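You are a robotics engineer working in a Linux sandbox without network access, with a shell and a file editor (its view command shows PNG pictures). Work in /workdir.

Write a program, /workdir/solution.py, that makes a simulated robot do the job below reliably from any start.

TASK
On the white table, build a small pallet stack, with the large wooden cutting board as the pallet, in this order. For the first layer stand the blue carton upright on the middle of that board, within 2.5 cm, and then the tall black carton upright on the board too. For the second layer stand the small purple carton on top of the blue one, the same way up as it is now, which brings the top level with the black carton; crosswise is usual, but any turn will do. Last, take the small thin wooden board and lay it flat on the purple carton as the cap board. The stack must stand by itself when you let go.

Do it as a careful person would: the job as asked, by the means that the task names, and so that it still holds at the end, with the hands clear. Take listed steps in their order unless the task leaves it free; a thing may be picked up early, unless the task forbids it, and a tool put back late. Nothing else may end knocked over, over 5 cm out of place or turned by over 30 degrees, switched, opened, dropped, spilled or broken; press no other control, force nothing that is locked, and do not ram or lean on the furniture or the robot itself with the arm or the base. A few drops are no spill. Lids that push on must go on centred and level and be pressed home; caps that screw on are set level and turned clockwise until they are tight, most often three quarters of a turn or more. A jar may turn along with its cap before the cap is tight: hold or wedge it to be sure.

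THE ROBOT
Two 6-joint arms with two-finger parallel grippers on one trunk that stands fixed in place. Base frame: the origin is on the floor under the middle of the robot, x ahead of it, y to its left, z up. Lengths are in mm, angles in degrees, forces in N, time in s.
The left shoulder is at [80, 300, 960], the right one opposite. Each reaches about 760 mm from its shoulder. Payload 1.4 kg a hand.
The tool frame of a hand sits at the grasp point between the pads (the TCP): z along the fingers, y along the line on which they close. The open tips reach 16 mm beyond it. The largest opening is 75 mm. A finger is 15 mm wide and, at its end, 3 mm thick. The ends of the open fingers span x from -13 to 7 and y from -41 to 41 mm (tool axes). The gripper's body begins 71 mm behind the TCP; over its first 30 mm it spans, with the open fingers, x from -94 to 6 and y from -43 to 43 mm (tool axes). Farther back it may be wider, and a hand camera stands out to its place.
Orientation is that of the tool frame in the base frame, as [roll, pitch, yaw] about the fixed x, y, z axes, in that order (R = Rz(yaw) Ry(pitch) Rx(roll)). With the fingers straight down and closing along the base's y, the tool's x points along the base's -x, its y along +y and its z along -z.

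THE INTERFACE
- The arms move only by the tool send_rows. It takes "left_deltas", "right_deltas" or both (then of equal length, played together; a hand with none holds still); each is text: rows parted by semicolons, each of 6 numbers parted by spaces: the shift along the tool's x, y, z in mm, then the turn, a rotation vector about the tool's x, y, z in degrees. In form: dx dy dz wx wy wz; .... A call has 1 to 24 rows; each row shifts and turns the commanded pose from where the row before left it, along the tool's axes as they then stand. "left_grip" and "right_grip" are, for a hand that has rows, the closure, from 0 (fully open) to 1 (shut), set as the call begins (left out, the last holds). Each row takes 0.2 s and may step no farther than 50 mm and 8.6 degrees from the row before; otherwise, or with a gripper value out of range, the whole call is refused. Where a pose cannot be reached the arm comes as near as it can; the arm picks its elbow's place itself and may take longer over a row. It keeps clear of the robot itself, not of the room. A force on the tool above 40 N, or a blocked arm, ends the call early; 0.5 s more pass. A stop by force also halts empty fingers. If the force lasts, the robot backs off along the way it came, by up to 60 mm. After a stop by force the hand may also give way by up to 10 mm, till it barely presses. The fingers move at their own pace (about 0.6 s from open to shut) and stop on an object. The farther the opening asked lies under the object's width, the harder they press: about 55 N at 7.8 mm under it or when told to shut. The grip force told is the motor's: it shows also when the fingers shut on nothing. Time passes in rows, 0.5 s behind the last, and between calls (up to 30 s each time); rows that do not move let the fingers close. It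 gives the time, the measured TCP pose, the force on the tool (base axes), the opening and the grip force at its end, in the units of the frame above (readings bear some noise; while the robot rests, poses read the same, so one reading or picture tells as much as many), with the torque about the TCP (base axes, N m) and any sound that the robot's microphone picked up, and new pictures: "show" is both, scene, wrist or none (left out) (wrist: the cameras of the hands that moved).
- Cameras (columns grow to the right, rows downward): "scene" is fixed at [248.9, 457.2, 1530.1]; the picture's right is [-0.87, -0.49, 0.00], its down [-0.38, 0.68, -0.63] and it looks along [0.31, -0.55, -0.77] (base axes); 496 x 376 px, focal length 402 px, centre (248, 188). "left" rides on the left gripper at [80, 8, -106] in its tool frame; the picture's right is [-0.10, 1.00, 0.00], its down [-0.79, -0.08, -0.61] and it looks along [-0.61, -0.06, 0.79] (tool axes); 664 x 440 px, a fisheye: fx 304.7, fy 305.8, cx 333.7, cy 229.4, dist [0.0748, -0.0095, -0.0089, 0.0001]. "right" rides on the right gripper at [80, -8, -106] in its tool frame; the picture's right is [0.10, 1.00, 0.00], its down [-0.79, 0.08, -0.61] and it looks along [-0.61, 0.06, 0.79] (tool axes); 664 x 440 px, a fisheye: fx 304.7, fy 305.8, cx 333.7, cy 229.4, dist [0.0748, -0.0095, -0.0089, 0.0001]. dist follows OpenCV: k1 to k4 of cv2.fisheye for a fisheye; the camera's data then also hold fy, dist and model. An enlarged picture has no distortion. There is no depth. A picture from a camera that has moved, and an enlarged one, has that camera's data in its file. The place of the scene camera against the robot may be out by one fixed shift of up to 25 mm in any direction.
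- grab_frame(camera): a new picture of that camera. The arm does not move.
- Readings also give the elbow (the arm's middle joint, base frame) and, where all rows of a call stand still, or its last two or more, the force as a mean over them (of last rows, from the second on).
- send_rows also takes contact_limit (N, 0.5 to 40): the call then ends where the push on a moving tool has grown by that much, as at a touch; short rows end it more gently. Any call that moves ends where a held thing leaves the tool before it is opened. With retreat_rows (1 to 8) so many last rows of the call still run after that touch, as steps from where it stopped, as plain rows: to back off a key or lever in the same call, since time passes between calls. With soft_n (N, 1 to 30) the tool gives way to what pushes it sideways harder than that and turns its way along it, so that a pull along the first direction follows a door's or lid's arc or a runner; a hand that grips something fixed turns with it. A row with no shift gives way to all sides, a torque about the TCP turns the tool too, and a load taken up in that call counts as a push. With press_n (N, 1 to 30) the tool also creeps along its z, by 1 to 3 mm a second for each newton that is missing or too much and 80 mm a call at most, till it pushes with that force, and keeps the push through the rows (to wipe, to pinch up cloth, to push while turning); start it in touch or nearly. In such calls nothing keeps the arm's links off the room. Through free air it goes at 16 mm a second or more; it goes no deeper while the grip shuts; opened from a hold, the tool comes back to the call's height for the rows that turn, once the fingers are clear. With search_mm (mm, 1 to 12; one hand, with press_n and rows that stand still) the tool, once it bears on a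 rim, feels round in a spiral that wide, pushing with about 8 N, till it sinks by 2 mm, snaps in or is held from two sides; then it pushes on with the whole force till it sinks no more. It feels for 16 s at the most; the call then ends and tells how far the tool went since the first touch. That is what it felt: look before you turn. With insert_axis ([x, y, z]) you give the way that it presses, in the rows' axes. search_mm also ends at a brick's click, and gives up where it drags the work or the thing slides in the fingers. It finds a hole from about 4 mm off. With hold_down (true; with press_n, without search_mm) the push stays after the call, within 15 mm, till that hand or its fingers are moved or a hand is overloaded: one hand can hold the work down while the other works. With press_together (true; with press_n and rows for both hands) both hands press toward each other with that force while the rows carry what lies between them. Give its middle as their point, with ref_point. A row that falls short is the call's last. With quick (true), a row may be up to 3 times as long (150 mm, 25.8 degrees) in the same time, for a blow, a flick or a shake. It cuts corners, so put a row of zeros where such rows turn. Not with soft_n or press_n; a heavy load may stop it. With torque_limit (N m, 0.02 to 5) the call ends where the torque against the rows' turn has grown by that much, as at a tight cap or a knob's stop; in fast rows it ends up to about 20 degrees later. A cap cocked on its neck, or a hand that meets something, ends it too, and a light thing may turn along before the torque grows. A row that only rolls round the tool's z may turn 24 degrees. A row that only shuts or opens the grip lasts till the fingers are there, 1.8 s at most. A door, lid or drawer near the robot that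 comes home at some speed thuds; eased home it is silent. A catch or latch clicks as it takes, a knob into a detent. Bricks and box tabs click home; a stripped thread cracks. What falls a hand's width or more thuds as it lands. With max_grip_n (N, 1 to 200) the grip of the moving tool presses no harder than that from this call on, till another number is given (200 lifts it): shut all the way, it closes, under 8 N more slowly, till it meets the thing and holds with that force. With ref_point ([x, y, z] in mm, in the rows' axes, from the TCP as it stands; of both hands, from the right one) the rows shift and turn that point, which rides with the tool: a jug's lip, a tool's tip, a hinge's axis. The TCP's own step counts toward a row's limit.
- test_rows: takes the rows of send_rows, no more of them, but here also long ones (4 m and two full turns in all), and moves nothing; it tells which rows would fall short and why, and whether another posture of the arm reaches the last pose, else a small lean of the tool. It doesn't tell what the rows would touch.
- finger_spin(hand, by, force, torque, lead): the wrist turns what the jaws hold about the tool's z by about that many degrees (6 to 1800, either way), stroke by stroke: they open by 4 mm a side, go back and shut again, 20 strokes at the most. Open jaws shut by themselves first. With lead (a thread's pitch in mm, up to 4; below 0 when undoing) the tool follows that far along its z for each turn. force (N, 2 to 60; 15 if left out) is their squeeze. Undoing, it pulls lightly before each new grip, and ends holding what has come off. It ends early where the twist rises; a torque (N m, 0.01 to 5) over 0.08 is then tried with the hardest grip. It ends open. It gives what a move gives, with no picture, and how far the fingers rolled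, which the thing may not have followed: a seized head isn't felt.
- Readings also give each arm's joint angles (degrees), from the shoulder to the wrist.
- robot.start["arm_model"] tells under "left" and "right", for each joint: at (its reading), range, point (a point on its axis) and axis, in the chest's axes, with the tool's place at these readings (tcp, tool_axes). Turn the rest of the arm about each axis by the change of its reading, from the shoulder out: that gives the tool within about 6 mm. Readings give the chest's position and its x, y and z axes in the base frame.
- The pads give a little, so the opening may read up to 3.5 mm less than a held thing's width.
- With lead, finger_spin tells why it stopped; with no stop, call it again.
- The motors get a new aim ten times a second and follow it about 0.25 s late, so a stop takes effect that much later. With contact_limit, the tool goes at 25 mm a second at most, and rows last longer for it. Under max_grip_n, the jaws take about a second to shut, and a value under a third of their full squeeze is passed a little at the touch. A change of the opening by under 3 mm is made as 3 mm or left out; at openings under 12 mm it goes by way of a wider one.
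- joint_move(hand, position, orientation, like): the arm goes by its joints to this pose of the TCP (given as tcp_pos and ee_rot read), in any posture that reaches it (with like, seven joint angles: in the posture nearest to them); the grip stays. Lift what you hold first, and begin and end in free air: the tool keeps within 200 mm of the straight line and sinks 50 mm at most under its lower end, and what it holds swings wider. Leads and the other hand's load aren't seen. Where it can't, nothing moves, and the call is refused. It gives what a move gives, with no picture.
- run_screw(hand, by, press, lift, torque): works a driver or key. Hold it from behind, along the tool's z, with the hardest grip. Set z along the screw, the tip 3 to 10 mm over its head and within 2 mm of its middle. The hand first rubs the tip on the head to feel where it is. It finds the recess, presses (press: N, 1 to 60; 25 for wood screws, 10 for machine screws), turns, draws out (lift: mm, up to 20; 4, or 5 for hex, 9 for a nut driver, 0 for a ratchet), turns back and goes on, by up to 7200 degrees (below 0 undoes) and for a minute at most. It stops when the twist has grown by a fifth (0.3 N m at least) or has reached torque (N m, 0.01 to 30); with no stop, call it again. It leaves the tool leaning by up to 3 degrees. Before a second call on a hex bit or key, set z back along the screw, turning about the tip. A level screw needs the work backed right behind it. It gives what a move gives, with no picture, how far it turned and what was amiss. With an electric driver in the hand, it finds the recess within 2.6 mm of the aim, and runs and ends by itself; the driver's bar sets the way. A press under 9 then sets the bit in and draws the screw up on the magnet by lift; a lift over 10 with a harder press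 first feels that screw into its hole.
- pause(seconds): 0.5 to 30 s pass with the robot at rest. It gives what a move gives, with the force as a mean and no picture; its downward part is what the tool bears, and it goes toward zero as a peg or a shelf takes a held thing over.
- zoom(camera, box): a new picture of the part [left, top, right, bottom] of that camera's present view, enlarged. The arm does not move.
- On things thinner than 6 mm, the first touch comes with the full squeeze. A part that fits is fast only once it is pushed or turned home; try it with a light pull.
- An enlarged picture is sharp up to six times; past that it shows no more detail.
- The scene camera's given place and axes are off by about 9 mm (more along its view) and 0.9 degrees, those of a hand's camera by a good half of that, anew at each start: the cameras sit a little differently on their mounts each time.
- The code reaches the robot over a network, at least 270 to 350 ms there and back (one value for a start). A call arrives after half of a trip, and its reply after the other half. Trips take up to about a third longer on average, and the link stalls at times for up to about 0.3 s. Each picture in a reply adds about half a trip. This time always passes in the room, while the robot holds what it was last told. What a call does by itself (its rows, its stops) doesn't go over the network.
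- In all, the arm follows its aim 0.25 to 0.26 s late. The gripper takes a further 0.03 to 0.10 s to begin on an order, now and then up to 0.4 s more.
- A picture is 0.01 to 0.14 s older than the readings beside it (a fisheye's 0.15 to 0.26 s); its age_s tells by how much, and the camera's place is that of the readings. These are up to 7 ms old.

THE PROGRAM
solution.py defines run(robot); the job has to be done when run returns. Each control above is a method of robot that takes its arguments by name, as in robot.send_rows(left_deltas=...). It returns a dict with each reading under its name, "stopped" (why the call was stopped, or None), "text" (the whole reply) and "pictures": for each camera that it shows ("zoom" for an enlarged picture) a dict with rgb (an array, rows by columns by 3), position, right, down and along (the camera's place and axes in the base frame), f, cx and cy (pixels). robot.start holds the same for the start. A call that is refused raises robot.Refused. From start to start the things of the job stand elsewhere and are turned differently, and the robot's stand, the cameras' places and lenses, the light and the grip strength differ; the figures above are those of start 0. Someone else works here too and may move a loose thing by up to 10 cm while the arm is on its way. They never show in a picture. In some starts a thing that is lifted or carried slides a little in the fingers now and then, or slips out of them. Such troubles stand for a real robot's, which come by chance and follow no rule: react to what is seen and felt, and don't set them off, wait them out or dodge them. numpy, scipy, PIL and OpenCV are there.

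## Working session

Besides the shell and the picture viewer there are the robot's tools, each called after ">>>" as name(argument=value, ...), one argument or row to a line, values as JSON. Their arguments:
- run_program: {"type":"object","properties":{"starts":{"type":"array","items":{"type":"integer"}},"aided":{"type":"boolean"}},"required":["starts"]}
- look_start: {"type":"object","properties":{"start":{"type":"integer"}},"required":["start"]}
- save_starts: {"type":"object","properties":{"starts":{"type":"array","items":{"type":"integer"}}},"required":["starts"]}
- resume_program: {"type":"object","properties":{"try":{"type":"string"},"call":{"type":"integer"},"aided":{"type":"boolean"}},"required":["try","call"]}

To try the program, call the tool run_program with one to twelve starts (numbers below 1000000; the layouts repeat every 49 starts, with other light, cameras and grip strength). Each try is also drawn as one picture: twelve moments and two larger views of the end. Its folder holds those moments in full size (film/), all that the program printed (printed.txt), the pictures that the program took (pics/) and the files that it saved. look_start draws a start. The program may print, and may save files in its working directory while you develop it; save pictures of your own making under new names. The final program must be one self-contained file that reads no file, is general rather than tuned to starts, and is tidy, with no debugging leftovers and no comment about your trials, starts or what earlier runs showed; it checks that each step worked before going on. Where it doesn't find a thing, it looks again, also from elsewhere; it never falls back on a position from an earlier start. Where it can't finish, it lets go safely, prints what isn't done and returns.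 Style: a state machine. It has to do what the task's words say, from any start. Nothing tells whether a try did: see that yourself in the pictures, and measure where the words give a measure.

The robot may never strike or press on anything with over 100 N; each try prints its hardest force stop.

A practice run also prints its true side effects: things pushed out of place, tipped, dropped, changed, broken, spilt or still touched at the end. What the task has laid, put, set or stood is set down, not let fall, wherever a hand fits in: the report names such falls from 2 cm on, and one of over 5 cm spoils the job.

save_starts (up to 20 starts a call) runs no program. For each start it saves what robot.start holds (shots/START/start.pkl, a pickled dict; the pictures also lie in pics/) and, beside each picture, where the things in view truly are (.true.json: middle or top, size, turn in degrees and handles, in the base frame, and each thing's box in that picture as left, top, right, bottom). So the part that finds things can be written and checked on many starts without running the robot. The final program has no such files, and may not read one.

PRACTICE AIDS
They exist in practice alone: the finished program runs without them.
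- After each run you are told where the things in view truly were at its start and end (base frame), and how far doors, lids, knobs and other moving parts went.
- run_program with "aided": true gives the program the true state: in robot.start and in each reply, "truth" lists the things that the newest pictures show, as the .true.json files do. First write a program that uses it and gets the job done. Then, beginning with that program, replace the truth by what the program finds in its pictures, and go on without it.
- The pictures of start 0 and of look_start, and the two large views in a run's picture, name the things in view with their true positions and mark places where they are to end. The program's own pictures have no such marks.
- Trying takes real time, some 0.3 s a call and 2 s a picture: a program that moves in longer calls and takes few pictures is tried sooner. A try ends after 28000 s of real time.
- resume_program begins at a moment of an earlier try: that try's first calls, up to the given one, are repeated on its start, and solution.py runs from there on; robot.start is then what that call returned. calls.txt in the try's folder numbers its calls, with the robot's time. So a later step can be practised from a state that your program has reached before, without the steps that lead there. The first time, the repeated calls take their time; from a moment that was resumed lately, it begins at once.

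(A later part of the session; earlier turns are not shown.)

```bash
cd /workdir; cat dev/p5_plan.py
```

```text
from p4_arm import *  #DEV
from scipy.sparse.csgraph import dijkstra


# ---------------------------------------------------------------- keeping clear

STEPS = ("blue", "black", "purple", "cap")
SUPPORT = {"blue": "pallet", "black": "pallet", "purple": "blue", "cap": "purple"}
BEARERS = {"pallet": ("table",), "tin": ("table",), "blue": ("table", "pallet"), "black": ("table", "pallet"),
           "purple": ("table", "pallet", "blue"), "cap": ("tin", "purple", "table", "pallet")}
OPENING = {"blue": 72.0, "black": FULL_OPENING, "purple": 58.0, "cap": 52.0}
HOVER = 20.0                    # how high a thing is held over what it leaves or is to stand on
NEAR = 25.0                     # how close to the outer pose of a way in a hand counts as being there
DETOUR_COST = {"blue": 2, "black": 2, "purple": 2, "cap": 5}
SKINS = {name: SHAPES[name].skin() for name in STEPS}
BLADE = np.array([p for p in finger_points(0, 1) if p[1] == 0])         # a finger's inner face, midway between the two


def fixed_box(xs, ys, zs):
    low, high = np.transpose([xs, ys, zs])
    return block(*(high - low)), pose(p=(low + high) / 2)


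STAND = [fixed_box((-150, 155), (-460, 460), (500, 875)), fixed_box((-100, 60), (-60, 60), (800, 1800))]
BESIDE_TABLE = [fixed_box((270, 900), (-1500, 1500), (-700, 1500)),         # the wall behind it
                fixed_box((-250, 250), (-350, 350), (-700, -20)),           # its own body
                fixed_box((-400, 270), (-500, 1200), (-700, -50)),          # all that lies well under its top
                fixed_box((-270, 270), (-1200, -490), (-700, 145)),         # the rack to its right
                fixed_box((-270, 270), (-1200, -600), (-700, 700))]         # what stands on that rack
UNSEEN = [fixed_box((300, 1200), (-480, 400), (500, 965)), fixed_box((300, 1200), (-1000, 0), (500, 905))]


def watch_pose(side):
    """Where an idle hand waits: out of the way, with the table in view."""
    return pose(tool_axes(-33 * SIDES[side], 38), (300, 480 * SIDES[side], 1020))


def body_balls(arm, q, opening):
    """The arm and its hand at the joint readings q (..., 6), as balls."""
    T, points = arm.place(q)
    (hand, hand_radii), (links, link_radii) = hand_balls(opening), arm_balls(points)
    return np.concatenate([carry(T, hand), links], -2), np.r_[hand_radii, link_radii]


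def gap(solids, centres, radii=0):
    """The least distance from each set of balls (..., k, 3) to the solids."""
    flat = np.ascontiguousarray(centres.reshape(-1, 3).T, np.float32)
    least = np.full(flat.shape[1], 500, np.float32)
    for solid, T in solids:
        A = inverse(T).astype(np.float32)
        least = np.minimum(least, solid.distance(*(A[:3, :3] @ flat + A[:3, 3:])))
    return (least.reshape(centres.shape[:-1]) - radii).min(-1)


class Room:
    """What one arm has to keep clear of: the things at these places, the furniture, and the other arm."""

    def __init__(self, arm, idle, places):
        self.arm, self.places = arm, places
        self.solids = {name: (SHAPES[name], T) for name, T in places.items()}
        self.furniture = STAND + ([(s, places["table"] @ T) for s, T in BESIDE_TABLE] if places else UNSEEN)
        centres, radii = body_balls(idle, idle.joints(watch_pose(idle.side)), FULL_OPENING)
        self.furniture.append(fixed_box(*np.transpose([(centres - radii[:, None]).min(0), (centres + radii[:, None]).max(0)])))

    def without(self, *names):
        return [s for name, s in self.solids.items() if name not in names] + self.furniture

    def arm_gap(self, q, opening, ignore=None):
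        return np.concatenate([np.zeros(0)] + [gap(self.without(ignore), *body_balls(self.arm, q[i:i + 100], opening))
                                               for i in range(0, len(q), 100)])

    def load_gap(self, name, poses):
        """The room round a carried thing. It may pass lower over the table and the pallet."""
        skin = carry(poses, SKINS[name])
        below = gap([self.solids["table"], self.solids["pallet"]], skin)
        return np.minimum(gap(self.without(name, "table", "pallet"), skin), 1.25 * below)


# ---------------------------------------------------------------- routes

class Course:
    """The ways of an empty hand. Its states are joint readings."""

    WEIGHTS = np.array([9.0, 9.0, 7.0, 4.0, 3.5, 2.5])         # mm of travel for a unit of state
    # The clearance asked for, how fast it has to grow from that at the ends, and how far to the sides a way is sought.
    ATTEMPTS = ((35, 0.4, 0), (35, 0.15, 0), (24, 0.1, 0), (14, 0.06, 0), (14, 0.06, 110), (9, 0.04, 0))

    def __init__(self, room):
        self.room, self.arm = room, room.arm

    def joints(self, states):
        return states

    def gaps(self, states, q):
        return self.room.arm_gap(q, self.arm.opening)

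    def toll(self, states):
        return np.ones(len(states))

    def room_at(self, states):
        """The clearance in each state. A stretched arm counts as having little, a state out of reach as far less than none."""
        q = self.joints(states)
        ok = joint_room(q) > -0.5
        room = np.full(len(states), -999.0)
        if ok.any():
            room[ok] = np.minimum(self.gaps(states[ok], q[ok]), 2.5 * elbow_room(q[ok]))
        return room

    def between(self, a, b):
        return np.linspace(a, b, int(np.linalg.norm((b - a) * self.WEIGHTS) / 12) + 2)

    def escape(self, state, rng):
        """States that lead from this one up into the open."""
        chain = [state]
        for _ in range(12):
            tries = chain[-1] + 32 * unit(rng.normal(size=(50, 6))) / self.WEIGHTS
            height = np.nan_to_num(skeleton(self.arm.side, self.joints(tries))[0][:, 2, 3])
            chain.append(tries[(np.minimum(self.room_at(tries), 40) + 0.2 * height).argmax()])
        return np.array(chain)

    def route(self, start, goals, hints=np.zeros((0, 6))):
        """Waypoints from the start to one of the goals, with as much room as can be had; None if there are none.
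        The hints are states along an earlier way."""
        ends = np.r_[[start], goals]
        if np.isnan(ends).any():
            return None
        room = self.room_at(ends)
        rng = np.random.default_rng(0)
        outward = inward = None
        for margin, widening, sweep in self.ATTEMPTS:
            def passable(states):
                distance = np.linalg.norm((states[:, None] - ends) * self.WEIGHTS, axis=2)
                return self.room_at(states) >= np.minimum(margin, (np.maximum(room, -30) - 2 + widening * distance).min(1))

            def sound(a, b):
                states = self.between(a, b)
                return np.abs(np.diff(self.joints(states), axis=0)).max() < 14 and passable(states[1:]).all()

            for goal in ends[1:]:
                if sound(start, goal):
                    return [start, goal]
            if outward is None:
                outward, inward = self.escape(start, rng), np.concatenate([self.escape(goal, rng) for goal in goals])
            t = rng.uniform(-0.3, 1.3, (700, 1)).clip(0, 1)
            samples = (1 - t) * rng.choice(outward, 700) + t * rng.choice(inward, 700)
            samples += rng.normal(size=samples.shape) * rng.choice([8, 25, 60], (700, 1)) / self.WEIGHTS
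            if sweep:
                samples[:, :2] += rng.normal(size=(700, 2)) * sweep / self.WEIGHTS[:2]
            samples = np.r_[hints, outward[1:], inward[1:], samples]
            found = self.cheapest(np.r_[ends, samples[passable(samples)][:230]], len(ends), sound)
            if found is not None:
                return found
            for chain in ([start, *hints, goal] for goal in ends[1:] if len(hints)):
                if all(sound(a, b) for a, b in zip(chain, chain[1:])):
                    return chain
        return None

    def cheapest(self, nodes, ends, sound):
        """The cheapest chain of sound links from node 0 to one of the other ends. Links are tested as they come up."""
        toll = self.toll(nodes)
        length = np.linalg.norm((nodes[:, None] - nodes) * self.WEIGHTS, axis=2)
        cost = (length + length ** 2 / 1500) * (toll[:, None] + toll) / 2 + 60
        tested = set()
        for _ in range(400):
            total, previous = dijkstra(cost, indices=0, return_predecessors=True)
            chain = [1 + int(total[1:ends].argmin())]
            if np.isinf(total[chain[0]]):
                break
            while chain[0]:
                chain.insert(0, int(previous[chain[0]]))
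            links = [link for link in zip(chain, chain[1:]) if link not in tested]
            tested.update(links)
            broken = [(a, b) for a, b in links if not sound(nodes[a], nodes[b])]
            for a, b in broken:
                cost[a, b] = cost[b, a] = np.inf
            if not broken:
                return list(nodes[chain])
        return None


class LoadedCourse(Course):
    """The ways of a hand that carries a thing, upright and low. Its states are the thing's place, yaw and lean."""

    WEIGHTS = np.array([1.0, 1.0, 1.0, 2.5, 20.0, 20.0])

    def __init__(self, room, name, grasp):
        super().__init__(room)
        self.name, self.grasp = name, grasp

    @staticmethod
    def poses(states):
        return pose(turn(2, states[:, 3]) @ turn(1, states[:, 4]) @ turn(0, states[:, 5]), states[:, :3])

    @staticmethod
    def state(T):
        return np.r_[T[:3, 3], Rotation.from_matrix(T[:3, :3]).as_euler("ZYX", degrees=True)]

    def joints(self, states):
        return self.arm.joints(self.poses(states) @ self.grasp)

    def gaps(self, states, q):
        return np.minimum(self.room.arm_gap(q, self.arm.opening, self.name), self.room.load_gap(self.name, self.poses(states)))

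    def toll(self, states):
        return 1 + (states[:, 2] - states[:, 2].min()) / 80 + np.hypot(states[:, 4], states[:, 5]) / 10

    def route_between(self, start, goal, earlier):
        """Waypoints from one pose of the thing to another, turning it either way round. An earlier way gives hints."""
        start, goal, hints = self.state(start), self.state(goal), earlier[::2].copy()
        hints[:, 3] += 360 * np.round((start[3] - hints[:1, 3]) / 360)
        swing = (goal[3] - start[3] + 180) % 360 - 180
        swings = [swing] + ([swing - 360 * np.sign(swing)] if abs(swing) > 90 else [])
        return self.route(start, [np.r_[goal[:3], start[3] + s, goal[4:]] for s in swings], hints)


# ---------------------------------------------------------------- grasps

def shortfall(value, least, ample, scale):
    """A cost that begins under an ample value and is infinite under the least."""
    return np.where(value < least, np.inf, (np.maximum(ample - value, 0) / scale) ** 2)


def carton_grasps(name, depths, offsets):
    """Tool poses on a carton, across its narrow side, and what each costs. A deep hold near the middle is best."""
    heading, tilt, back, depth = grid((0, 180), range(-50, 81, 10), offsets, depths).T
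    places = (turn(2, heading) @ np.c_[-back, 0 * back, SHAPES[name].half[2] - depth][..., None])[..., 0]
    costs = ((tilt - 15) / 55) ** 2 + ((np.abs(back) - np.abs(back).min()) / 12) ** 2 + (max(depths) - depth) / 9
    return pose(tool_axes(heading, tilt), places), costs


def board_grasps(name, inset):
    """Level tool poses round a board's rim, with one finger above it and one below, and what each costs."""
    x, y = SHAPES[name].half[:2] - inset
    poses, costs = [], []
    for p in np.unique(mirrored([(x, 0, 0), (x, y / 2, 0), (x, y, 0), (0.7 * x, y, 0), (0, y, 0)]) + 0.0, axis=0):
        for heading in range(0, 360, 10):
            ahead, aside, _ = -p @ turn(2, heading)
            if ahead > 0.6 * abs(aside):
                poses += [pose(tool_axes(heading, 90, roll), p) for roll in (90, -90)]
                costs += 2 * [(ahead / 90) ** 2 + (aside / 35) ** 2]
    return np.array(poses), np.array(costs)


def purchase(name, grasps):
    """How far the fingers reach in from the rim of the faces that they hold."""
    shape, (x, y, z) = SHAPES[name], np.moveaxis(carry(grasps, BLADE), -1, 0)
    inward = shape.half[1] - np.abs(y) if name == "cap" else shape.half[2] - (shape.roof or 0) * shape.half[1] - z
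    return np.minimum(shape.half[0] - np.abs(x), inward).max(-1)


def body_gap(name, poses):
    """How far all of the hand but its fingers stays from a thing, for tool poses in the thing's frame."""
    centres, radii = hand_balls(OPENING[name])
    return gap([(SHAPES[name], np.eye(4))], carry(poses, centres[radii > 0]), radii[radii > 0])


def roomy(name, poses, costs):
    ok = body_gap(name, poses) > 7
    return poses[ok], costs[ok]


def skewed(name, poses, costs):
    """These grasps turned a little about the upright, where the open fingers still pass. Closing, they turn the carton."""
    angles = np.array([5, -5, 8, -8, 13, -13, 20, -20])
    turned = pose(turn(2, angles)[:, None] @ poses[:, :3, :3], poses[:, :3, 3]).reshape(-1, 4, 4)
    tries = turned[:, None] @ pose(p=grid([0], np.arange(-6, 6.1, 0.5), [0]))
    fingers = np.concatenate([finger_points(OPENING[name], s) - z * UP for s in (1, -1) for z in (0, 4, 8)])
    play = np.array([gap([(SHAPES[name], np.eye(4))], carry(T, fingers)) for T in tries])
    costs = np.tile(costs, len(angles)) + 3 + shortfall(play.max(1), 4.4, 8, 2)
    ok = np.isfinite(costs)
    return roomy(name, tries[ok, play.argmax(1)[ok]], costs[ok])


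GRASPS = {"blue": roomy("blue", *carton_grasps("blue", (26, 42), (0, 10, 20))),
          "black": roomy("black", *carton_grasps("black", (42, 54), (0, 15))),
          "purple": roomy("purple", *carton_grasps("purple", (18, 29), (-20, -10, 0, 10, 20))),
          "cap": roomy("cap", *board_grasps("cap", 22))}
END_GRASPS = {"purple": roomy("purple", *carton_grasps("purple", (10, 18, 29), (-42, 42)))}      # these can drag, not lift
SKEWED_GRASPS = {name: skewed(name, *GRASPS[name]) for name in CARTONS}


def entries(name, grasps):
    """For each grasp, the ways for the open hand to come in, in the thing's frame: the tool's pose there (g, w), the
    shift from there to where the fingers are clear (g, w), and the costs. On a board the tool may dip a little."""
    slant, dip = grid((0, -55, 45), (0, 5, 10) if name == "cap" else (0,)).T
    R = grasps[:, None, :3, :3]
    inner = grasps[:, None] @ pose(turn(0, dip * np.sign(grasps[:, 2, 1])[:, None]))
    ways = R @ np.c_[np.sin(np.radians(slant)), 0 * slant, -np.cos(np.radians(slant))][..., None]
    lengths = np.arange(20.0, 141, 7.5)
    slid = pose(R[:, :, None], grasps[:, None, None, :3, 3] + ways[:, :, None, :, 0] * lengths[:, None])
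    clear = gap([(SHAPES[name], np.eye(4))], carry(slid, BLADE)) > (16 if name == "cap" else 23)
    clear &= np.logical_and.accumulate(body_gap(name, slid) > np.minimum(body_gap(name, grasps) - 1, 4)[:, None, None], 2)
    costs = np.where(clear.any(2), 0.3 * (slant != 0) + (dip / 5) ** 2 / 2 + lengths[clear.argmax(2)] / 100, np.inf)
    return inner, ways[..., 0] * lengths[clear.argmax(2)][..., None], costs
< truncated lines 295-307 >
...begun:
        hand = room.arm.hand()
        distance = np.linalg.norm(T[:, :, :, :2, :3, 3] - hand[:3, 3], axis=-1)
        cost += 30 * np.abs(T[:, :, :, 0, 2, 2] - hand[2, 2]) * (distance[..., 0] < 120)
        cost -= 3 * (distance[..., 1] < NEAR) * (room.arm.opening > OPENING[name] - 3)
    for stage in range(4):
        live = np.isfinite(cost)
        cost[live] += 0.35 * shortfall(room.arm_gap(q[live][:, stage], OPENING[name], name), 1 if begun else 5, 28, 8)
    best = np.take_along_axis(T, cost.argmin(2)[:, :, None, None, None, None], 2)[:, :, 0]
    return cost.min(2), best[:, :, 0], best[:, :, 1]


# ---------------------------------------------------------------- places

def standing(name, support, T, x, y, yaw):
    """Poses of a thing upright on a support at pose T, at these places and turns in the support's axes."""
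    level = pose(turn(2, yaw_of(T)), T[:3, 3])
    return level @ pose(turn(2, yaw), np.stack(np.broadcast_arrays(x, y, SHAPES[support].half[2] + SHAPES[name].half[2]), -1))


def displacement(name, before, after):
    """How far apart the corners of a thing are in two poses."""
    return np.linalg.norm(carry(after, SHAPES[name].corners) - carry(before, SHAPES[name].corners), axis=-1).max(-1)


def top_of(name, T):
    return carry(T, SHAPES[name].corners)[:, 2].max()


def bearer_of(name, T, places):
    """The thing on which one at pose T rests: the highest under its middle."""
    under = [n for n in BEARERS[name] if n in places and top_of(n, places[n]) < T[2, 3] + 3
             and (np.abs(carry(inverse(places[n]), T[None, :3, 3])[0, :2]) < SHAPES[n].half[:2]).all()]
    return max(under, key=lambda n: top_of(n, places[n]), default="table")


def topmost(name, places):
    """The uppermost of the things that rest on this one, or else itself."""
    loads = [n for n in STEPS if bearer_of(n, places[n], places) == name]
    return topmost(loads[0], places) if loads else name


def resting(name, inner, grasp, bearer, T):
    """The inner tool pose, raised so far that the thing in its grasp just rests on its bearer at pose T."""
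    corners = carry(grasp @ inverse(inner) @ T, SHAPES[bearer].corners)
    return shifted(inner, (corners[:, 2].max() + SHAPES[name].half[2]) * UP) if name == "cap" else inner


def footprint(name, yaw):
    """Half the extent in x and y of a thing that is turned by yaw."""
    return np.abs(turn(2, yaw)[..., :2, :2]) @ SHAPES[name].half[:2]


def within(support, T, name, poses, margin):
    """Whether a thing at these poses is so far inside the rim of a support at pose T."""
    corners = carry(inverse(T) @ poses, SHAPES[name].corners)
    return (np.abs(corners[..., :2]) < SHAPES[support].half[:2] - margin).all((-1, -2))


def stack_spots(name, places):
    """The poses in which a thing may join the stack, and what each costs."""
    support = SUPPORT[name]
    if name == "black":
        u, v, yaw = grid((-1, -0.6, 0, 0.6, 1), (-1, 0, 1), range(0, 360, 15)).T
        x, y = (np.c_[u, v] * (SHAPES[support].half[:2] - 11 - footprint(name, yaw))).T
        poses = standing(name, support, places[support], x, y, yaw)
        to_left = (poses[:, 1, 3] - places[support][1, 3]) / 100
        return poses, shortfall(np.hypot(x, y), 60, 110, 25) + 0.6 * (yaw % 90 > 0) + 0.5 * (1 - to_left)
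    offsets = [(0, 0)] + ([(12, 0), (-12, 0), (0, 12), (0, -12)] if name == "blue" else [])
    if name == "cap":
        offsets.append(7 * unit(-carry(inverse(places[support]), places["black"][None, :3, 3])[0, :2]))
    x, y, yaw = np.array([(*offset, a) for offset in offsets for a in range(0, 360, 10 if name == "cap" else 15)], float).T
    return standing(name, support, places[support], x, y, yaw), np.hypot(x, y) / 3 + 0.4 * (yaw % 90 > 0)


def waiting_spots(name, places):
    """Poses in which a thing may wait, and what each costs: a carton on the table, the first also on the pallet,
    and the cap board elsewhere on its tin."""
    if name == "cap":
        bearing, yaw = grid(range(0, 360, 45), range(0, 360, 15)).T
        spots = [standing(name, "tin", places["tin"], *(22 * turn(2, bearing)[:, :2, 0].T), yaw)]
    else:
        spots = []
        for support in ("table", "pallet") if name == STEPS[0] else ("table",):
            x, y = SHAPES[support].half[:2] - np.hypot(*SHAPES[name].half[:2]) - 8
            spread = grid(np.linspace(-x, x, int(x / 22) + 1), np.linspace(-y, y, int(y / 22) + 2), range(0, 360, 30))
            here = inverse(places[support]) @ places[name]
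            spread = np.r_[spread, [(*np.clip(here[:2, 3], (-x, -y), (x, y)), yaw_of(here))]]
            poses = standing(name, support, places[support], *spread.T)
            off_pallet = gap([(SHAPES["pallet"], places["pallet"])], carry(poses, SKINS[name])) > 12
            spots.append(poses[(support == "pallet") | off_pallet])
    poses = np.concatenate(spots)
    return poses, np.linalg.norm(poses[:, :3, 3] - places[name][:3, 3], axis=1) / 200


def crowding(name, poses, places):
    """The cost of other things being near a thing at each of these poses; what lies under it doesn't count."""
    under = (name, "table", "pallet", SUPPORT[name]) + (("tin",) if name == "cap" else ())
    room = gap([(SHAPES[n], T) for n, T in places.items() if n not in under], carry(poses, SKINS[name]))
    return shortfall(room, -1, 14, 4) if name == "cap" else shortfall(room, 12, 30, 10)


class Move:
    """One thing taken by one arm in one grasp to one pose, on the stack or aside."""

    def __init__(self, cost, side, name, grasp, target, serves, hover):
        self.cost, self.side, self.name, self.grasp, self.target = cost, side, name, grasp, target
        self.serves = serves            # for a move aside, the thing for which it makes way
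        self.hover = hover              # 0 where the thing is dragged


class Planner:
    """Chooses arms, grasps and places."""

    def __init__(self, arms):
        self.arms = arms
        self.bold = False               # whether skewed grasps are allowed, and moves as near to the limits as begun ones

    def room(self, side, places):
        return Room(self.arms[side], self.arms[other(side)], places)

    def berth(self, move, T, places):
        """The cost, the inner and the outer tool pose for a move's grasp of its thing at pose T."""
        return [x[0, 0] for x in berths(self.room(move.side, places), move.name, T[None], move.grasp[None], move.hover, True)]

    def picks(self, side, name, places, hover=HOVER):
        """The best grasps of a thing where it stands, and their costs."""
        grasps, costs = (GRASPS if hover else END_GRASPS)[name]
        if hover and self.bold and name in CARTONS:
            grasps, costs = (np.concatenate(both) for both in zip(GRASPS[name], SKEWED_GRASPS[name]))
        costs = costs + berths(self.room(side, places), name, places[name][None], grasps, hover, self.bold)[0][:, 0]
        best = np.argsort(costs)[:min(32, np.isfinite(costs).sum())]
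        return grasps[best], costs[best]

    def moves(self, name, places, poses, costs, held=None, serves=None, hover=HOVER):
        """The ways to bring a thing to these poses, cheapest first. held is (side, grasp) once it is in a hand."""
        costs = costs + crowding(name, poses, places)
        poses, costs = poses[np.isfinite(costs)], costs[np.isfinite(costs)]
        found = []
        for side in [held[0]] if held else SIDES:
            grasps, picks = (held[1][None], np.zeros(1)) if held else self.picks(side, name, places, hover)
            if len(grasps) and len(poses):
                total = berths(self.room(side, places), name, poses, grasps, hover, self.bold or bool(held))[0]
                total += picks[:, None] + costs
                found += [Move(total[g, p], side, name, grasps[g], poses[p], serves, hover) for p, g in enumerate(total.argmin(0))
                          if np.isfinite(total[g, p])]
        return sorted(found, key=lambda move: move.cost)

    def stackings(self, name, places, held=None):
        return self.moves(name, places, *stack_spots(name, places), held)

    def outlook(self, steps, places):
        """What these steps would cost, each done in its cheapest way; one that has no way counts much."""
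        total = 0.0
        for name in steps:
            moves = self.stackings(name, places)
            total += moves[0].cost if moves else 60
            places = {**places, name: moves[0].target if moves else stack_spots(name, places)[0][0]}
        return total

    def ranked(self, moves, steps, places, count):
        """The cheapest few moves that differ in their targets, in the order of their cost with the steps that follow."""
        few = []
        for move in moves:
            alike = [apart(move.target, m.target) for m in few if m.side == move.side]
            if len(few) < count and not any(d < 45 and (a < 25 or move.name == "black") for d, a in alike):
                few.append(move)
        for move in few:
            move.cost += self.outlook(steps, {**places, move.name: move.target})
        return sorted(few, key=lambda move: move.cost)

    def direct(self, name, places, held=None):
        """The best moves of a thing onto the stack."""
        later = STEPS[STEPS.index(name) + 1:] if name != STEPS[0] else ()
        return self.ranked(self.stackings(name, places, held), later, places, 6)

    def options(self, name, places, detoured):
        """The moves toward stacking a thing, best first. Where the direct way is tight, making room may come first."""
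        first = STEPS.index(name)
        if detoured or self.bold or self.outlook([name], places) < 8:
            yield from self.direct(name, places)
        detours = self.drags(name, places) + [move for mover in STEPS[first:] for move in self.asides(mover, name, places)]
        usual = {n: self.outlook(STEPS[first:STEPS.index(n) + 1], places) for n in {move.name for move in detours}}
        detours.sort(key=lambda move: move.cost - usual[move.name] + DETOUR_COST[move.name])
        yield from (move for move in detours if move.cost + DETOUR_COST[move.name] < usual[move.name])
        yield from self.direct(name, places)
        yield from detours

    def drags(self, name, places):
        """The best ways to slide a carton out of a tight place on the table."""
        if name not in END_GRASPS or bearer_of(name, places[name], places) != "table":
            return []
        twists = grid(*[np.arange(-90, 91, 30)] * 2, [0], [0], [0], (-30, 0, 30))
        ways = np.array([[nudged(places[name], share * twist) for share in np.linspace(0, 1, 6)] for twist in twists])
        room = gap([(SHAPES[n], T) for n, T in places.items() if n not in (name, "table")], carry(ways, SKINS[name]))
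        ok = (room >= np.minimum(room[:, :1] - 0.5, 10)).all(1) & within("table", places["table"], name, ways[:, -1], 8)
        poses = ways[ok, -1]
        costs = np.linalg.norm(twists[ok], axis=1) / 100 + self.onward(name, poses, places)
        moves = [move for move in self.moves(name, places, poses, costs, None, name, 0)[:40] if self.can_drag(move, places)]
        return [move for move in self.ranked(moves, [name], places, 5) if move.cost < 60]

    def can_drag(self, move, places):
        room, start = self.room(move.side, places), places[move.name] @ move.grasp
        way = twist_between(start, move.target @ move.grasp)
        q = room.arm.joints(np.array([nudged(start, share * way) for share in np.linspace(0, 1, 8)]))
        return joint_room(q).min() > 1 and room.arm_gap(q, OPENING[move.name], move.name).min() > 5

    def refuges(self, name, places, held=None, origin=None):
        """The handiest moves of a thing to where it can wait, whatever is to come of it. One that is held may also go
        back to its origin, and is carried no farther than need be."""
        poses, costs = waiting_spots(name, places)
        if held:
            poses = np.r_[poses, [origin]]
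            costs = displacement(name, places[name], poses) / 10 - np.r_[0 * costs, 3]
        best = np.argsort(costs)[:600]
        return self.ranked(self.moves(name, places, poses[best], costs[best], held, name), [], places, 6)

    def asides(self, mover, name, places, held=None):
        """The best moves aside, of the named thing itself or of one in its way, after which it can be stacked."""
        poses, costs = waiting_spots(mover, places)
        if not held:
            costs = np.where(displacement(mover, places[mover], poses) > 15, costs, np.inf)
        if mover != name:
            costs = costs + self.hindrance(mover, poses, name, places)
        if mover != "cap" or mover == name:
            live = np.isfinite(costs + crowding(mover, poses, places))
            poses, costs = poses[live], costs[live] + self.onward(mover, poses[live], places)
        best = np.argsort(costs)[:min(300, np.isfinite(costs).sum())]
        moves = self.moves(mover, places, poses[best], costs[best], held, name) if len(best) else []
        return [move for move in self.ranked(moves, STEPS[STEPS.index(name):STEPS.index(mover) + 1], places, 5) if move.cost < 60]

    def hindrance(self, mover, spots, name, places):
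        """What stacking the named thing would cost with another one at each of these spots."""
        rest = {n: T for n, T in places.items() if n != mover}
        best = np.full(len(spots), np.inf)
        for side in SIDES:
            grasps, picks = self.picks(side, name, rest)
            if len(grasps):
                room, (poses, costs) = self.room(side, rest), stack_spots(name, rest)
                picks = picks + (costs + berths(room, name, poses, grasps)[0]).min(1)
                _, inner, outer = berths(room, name, rest[name][None], grasps)
                for g in np.flatnonzero(np.isfinite(picks)):
                    centres, radii = body_balls(room.arm, room.arm.joints(np.r_[inner[g], outer[g]]), OPENING[name])
                    near = gap([(SHAPES[mover], np.eye(4))], carry(inverse(spots), centres.reshape(-1, 3)), np.tile(radii, 2))
                    best = np.minimum(best, picks[g] + shortfall(near, 6, 45, 15))
        return best

    def onward(self, name, spots, places):
        """What it would cost to stack a thing from each of these spots."""
        poses, costs = stack_spots(name, places)
        costs = costs + crowding(name, poses, places)
        few = np.argsort(costs)[:60]
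        grasps, own = GRASPS[name]
        grasps, own = grasps[own < 3.5], own[own < 3.5]
        best = np.full(len(spots), np.inf)
        for side in SIDES if len(spots) else ():
            room = self.room(side, places)
            ends = own + (costs[few] + berths(room, name, poses[few], grasps)[0]).min(1)
            for g in np.argsort(ends)[:min(40 if name == "cap" else 10, np.isfinite(ends).sum())]:
                best = np.minimum(best, ends[g] + berths(room, name, spots, grasps[g:g + 1])[0][0])
        return best
```

```bash
cd /workdir; cat tools/stub.sh; cat tools/build.py; cat dev/harness.py
```

```text
printf "import sys;sys.path.insert(0,'/workdir/dev')\nfrom harness import run\n" > /workdir/solution.py
"""Concatenate the parts into one file: build.py [out]"""
import sys,re,glob
head='''"""Builds a small pallet stack on the large cutting board: the blue and the black carton, then the purple one on the
blue, and the thin board on top as the cap.

The things are found by fitting their outlines to the pictures of the three cameras, which also shows how far each
hand truly is from where it is read. A planner chooses arm, grasp, place and way, and a state machine (Job, at the
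end) carries the moves out and looks after each one whether it has worked.
"""
import cv2
import numpy as np
from scipy.linalg import block_diag
from scipy.sparse.csgraph import dijkstra
from scipy.spatial import ConvexHull
from scipy.spatial.transform import Rotation
'''
parts=[]
for f in sorted(glob.glob('/workdir/dev/p[0-9]_*.py')):
    L=[l for l in open(f).read().split('\n') if '#DEV' not in l and not re.match(r'(import|from) \w',l)]
    parts.append('\n'.join(L).strip('\n'))
s=head+'\n\n'+'\n\n\n'.join(parts)+'\n'
s=re.sub(r'\n{4,}','\n\n\n',s)
out=sys.argv[1] if len(sys.argv)>1 else '/workdir/solution.py'
open(out,'w').write(s);compile(s,out,'exec');print(out,s.count('\n'),'lines')
"""Dev wrapper: records replies, logs estimates against truth."""
import pickle,time,copy,sys,os
import p6_scene,p7_job
from p7_job import *
from data import truth_of,tilts_of
import p4_arm,traceback
np.set_printoptions(precision=1,suppress=True,linewidth=200)
class Rec:
    def __init__(s,robot):
        s.robot=robot;s.start=robot.start;s.Refused=robot.Refused;s.log=[('start',{},s.pack(robot.start))];s.last=robot.start;s.truth={}
    def pack(s,r):
        r=dict(r);r['pictures']={k:{**p,'rgb':cv2.imencode('.png',p['rgb'])[1]} for k,p in r.get('pictures',{}).items()};return r
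    def __getattr__(s,n):
        f=getattr(s.robot,n)
        def g(**k):
            r=f(**k);s.log.append((n,k,s.pack(r)))
            if 'time' in r: s.last=r
            if r.get('truth'):
                new=truth_of(r['truth']);tl=tilts_of(r['truth'])
                for m,T in new.items():
                    if m in s.truth and (JOB is None or JOB.scene.held!=m) and (np.linalg.norm(T[:3,3]-s.truth[m][:3,3])>3 or abs((yaw_of(T)-yaw_of(s.truth[m])+180)%360-180)>3):
                        out('  !! [%d] %s moved'%(len(s.log)-1,m),s.truth[m][:3,3],'->',T[:3,3],'yaw %.0f->%.0f tilt %s'%(yaw_of(s.truth[m]),yaw_of(T),tl[m]))
                s.truth={**s.truth,**new};s.fresh=new;s.tilt=tl
            if r.get('stopped'): out('STOPPED',r['stopped'])
            for l in r['text'].split('\n'):
                if l.startswith(('sound','heard')) or 'thud' in l: out('SOUND',l)
            return r
        return g
F=None;R=None;JOB=None;T0=time.process_time()
def out(*a): print(*a,file=F,flush=True)
def ratio(v,n,th):
    e,f=agreement(v,n,th);return '%d/%d'%(f,e)
GAUGE=np.eye(4)
def gauge(P,tr,names):
    A=np.array([P[n][:2,3] for n in names]);B=np.array([tr[n][:2,3] for n in names]);w=np.ones(len(A))
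    for _ in range(8):
        a,b=w@A/w.sum(),w@B/w.sum();u,v=A-a,B-b
        G=pose(turn(2,np.degrees(np.arctan2(w@(u[:,0]*v[:,1]-u[:,1]*v[:,0]),w@(u*v).sum(1)))));G[:2,3]=b-G[:2,:2]@a
        w=1/(1+((A@G[:2,:2].T+G[:2,3]-B)**2).sum(1)/9)
    return G
def debug(kind,sc,shots,views):
    P=sc.places();tr=getattr(R,'fresh',{});s=[]
    if kind=='survey':
        tr=R.truth
        out(' views',[ '%.2f'%np.divide(*np.sum([agreement([v],n,sc.things) for n in sc.things if n!='table'],0)[::-1]) for v in views])
    common=[n for n in R.truth if n in P and n!=sc.held and n in tr]
    global GAUGE
    if kind=='survey' and len(common)>2: GAUGE=gauge(P,tr,common)
    P={n:GAUGE@T for n,T in P.items()}
    for n in sc.things:
        if n=='table': continue
        e_,f_=agreement(views,n,sc.things)
        t='%s %s'%(n[:3].upper() if n==sc.held else n[:3],'+'.join(ratio([v],n,sc.things) for v in views) if kind=='look' else ratio(views,n,sc.things));bad=f_<0.55*e_ and e_>15
        if n in tr:
            e=P[n][:3,3]-tr[n][:3,3];y=(yaw_of(P[n])-yaw_of(tr[n])+90)%180-90 if n!='tin' else 0;t+='(%.0f,%.0f,%.0f,%.0f)'%(*e,y)
            bad|=np.linalg.norm(e)>6 or abs(y)>3
        if bad or n==sc.held or kind=='survey': s.append(('*' if bad else '')+t)
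    x=''
    if sc.held:
        f=sc.things[sc.held];x='grasp %s lean %.1f/%s z %.0f'%(sc.grasp()[:3,3],lean_of(P[sc.held]),getattr(R,'tilt',{}).get(sc.held,''),P[sc.held][2,3])
    out('  [%d]'%(len(R.log)-1),' '.join(s),x,sc.lost or '')
def log(state,job):
    global JOB;JOB=job
    m=job.move;x=''
    if state=='carry': return
    if m and state in('fetch','set_down'): x='%s %s cost %.1f serves %s%s tilt %.0f at %s target %s'%(m.name,m.side,m.cost,m.serves,'' if m.hover else ' DRAG',np.degrees(np.arcsin(-m.grasp[2,0])),m.grasp[:3,3],m.target[:3,3])
    if m and state in('gripped','released','let_go','unloaded'): a=job.arms[m.side];x='open %.1f force %s grip %s'%(a.opening,np.array(R.last[m.side+'_force']),R.last[m.side+'_grasp_force'])
    out('%s t=%.0f cpu=%.0f'%(state,R.last['time'],time.process_time()-T0),x)
def note(arm,call,d,a):
    if d>9 or a>2.5: out('   dev [%d] %.0f mm %.1f deg'%(len(R.log)-1,d,a))
p4_arm.NOTE=note;p6_scene.DEBUG=debug;p7_job.LOG=log
def run(robot):
    global F,R
    F=open('trace.txt','w');R=Rec(robot)
    try: p7_job.run(R)
    except Exception: out(traceback.format_exc());raise
    finally: pickle.dump(R.log,open('log.pkl','wb'))
```

```bash
cd /workdir; sed -n 292,320p dev/p5_plan.py; cp solution.py solution_037.bak; sh tools/stub.sh; cat solution.py
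```

```text
    clear &= np.logical_and.accumulate(body_gap(name, slid) > np.minimum(body_gap(name, grasps) - 1, 4)[:, None, None], 2)
    costs = np.where(clear.any(2), 0.3 * (slant != 0) + (dip / 5) ** 2 / 2 + lengths[clear.argmax(2)] / 100, np.inf)
    return inner, ways[..., 0] * lengths[clear.argmax(2)][..., None], costs


def berths(room, name, poses, grasps, hover=HOVER, begun=False):
    """The cheapest way in to each grasp of a thing at each pose: its cost, and the tool's inner and outer pose.
    A move that has begun may go nearer to the limits, and a hand that is nearly there keeps its dip and its way in."""
    inner, way, cost = entries(name, grasps)
    stages = np.stack([shifted(inner, f * way) for f in (0, 1, 0.5)], 2)
    T = poses[None, :, None, None] @ stages[:, None]
    T = np.concatenate([T, shifted(T[:, :, :, :1], hover * UP)], 3)
    q = room.arm.joints(T)
    cost = cost[:, None] + shortfall(joint_room(q).min(3), -0.5 if begun else 2, 12, 6)
    cost += shortfall(elbow_room(q).min(3), 2 if begun else 7, 25, 10)
    if begun:
        hand = room.arm.hand()
        distance = np.linalg.norm(T[:, :, :, :2, :3, 3] - hand[:3, 3], axis=-1)
        cost += 30 * np.abs(T[:, :, :, 0, 2, 2] - hand[2, 2]) * (distance[..., 0] < 120)
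        cost -= 3 * (distance[..., 1] < NEAR) * (room.arm.opening > OPENING[name] - 3)
    for stage in range(4):
        live = np.isfinite(cost)
        cost[live] += 0.35 * shortfall(room.arm_gap(q[live][:, stage], OPENING[name], name), 1 if begun else 5, 28, 8)
    best = np.take_along_axis(T, cost.argmin(2)[:, :, None, None, None, None], 2)[:, :, 0]
    return cost.min(2), best[:, :, 0], best[:, :, 1]


# ---------------------------------------------------------------- places

import sys;sys.path.insert(0,'/workdir/dev')
from harness import run
```

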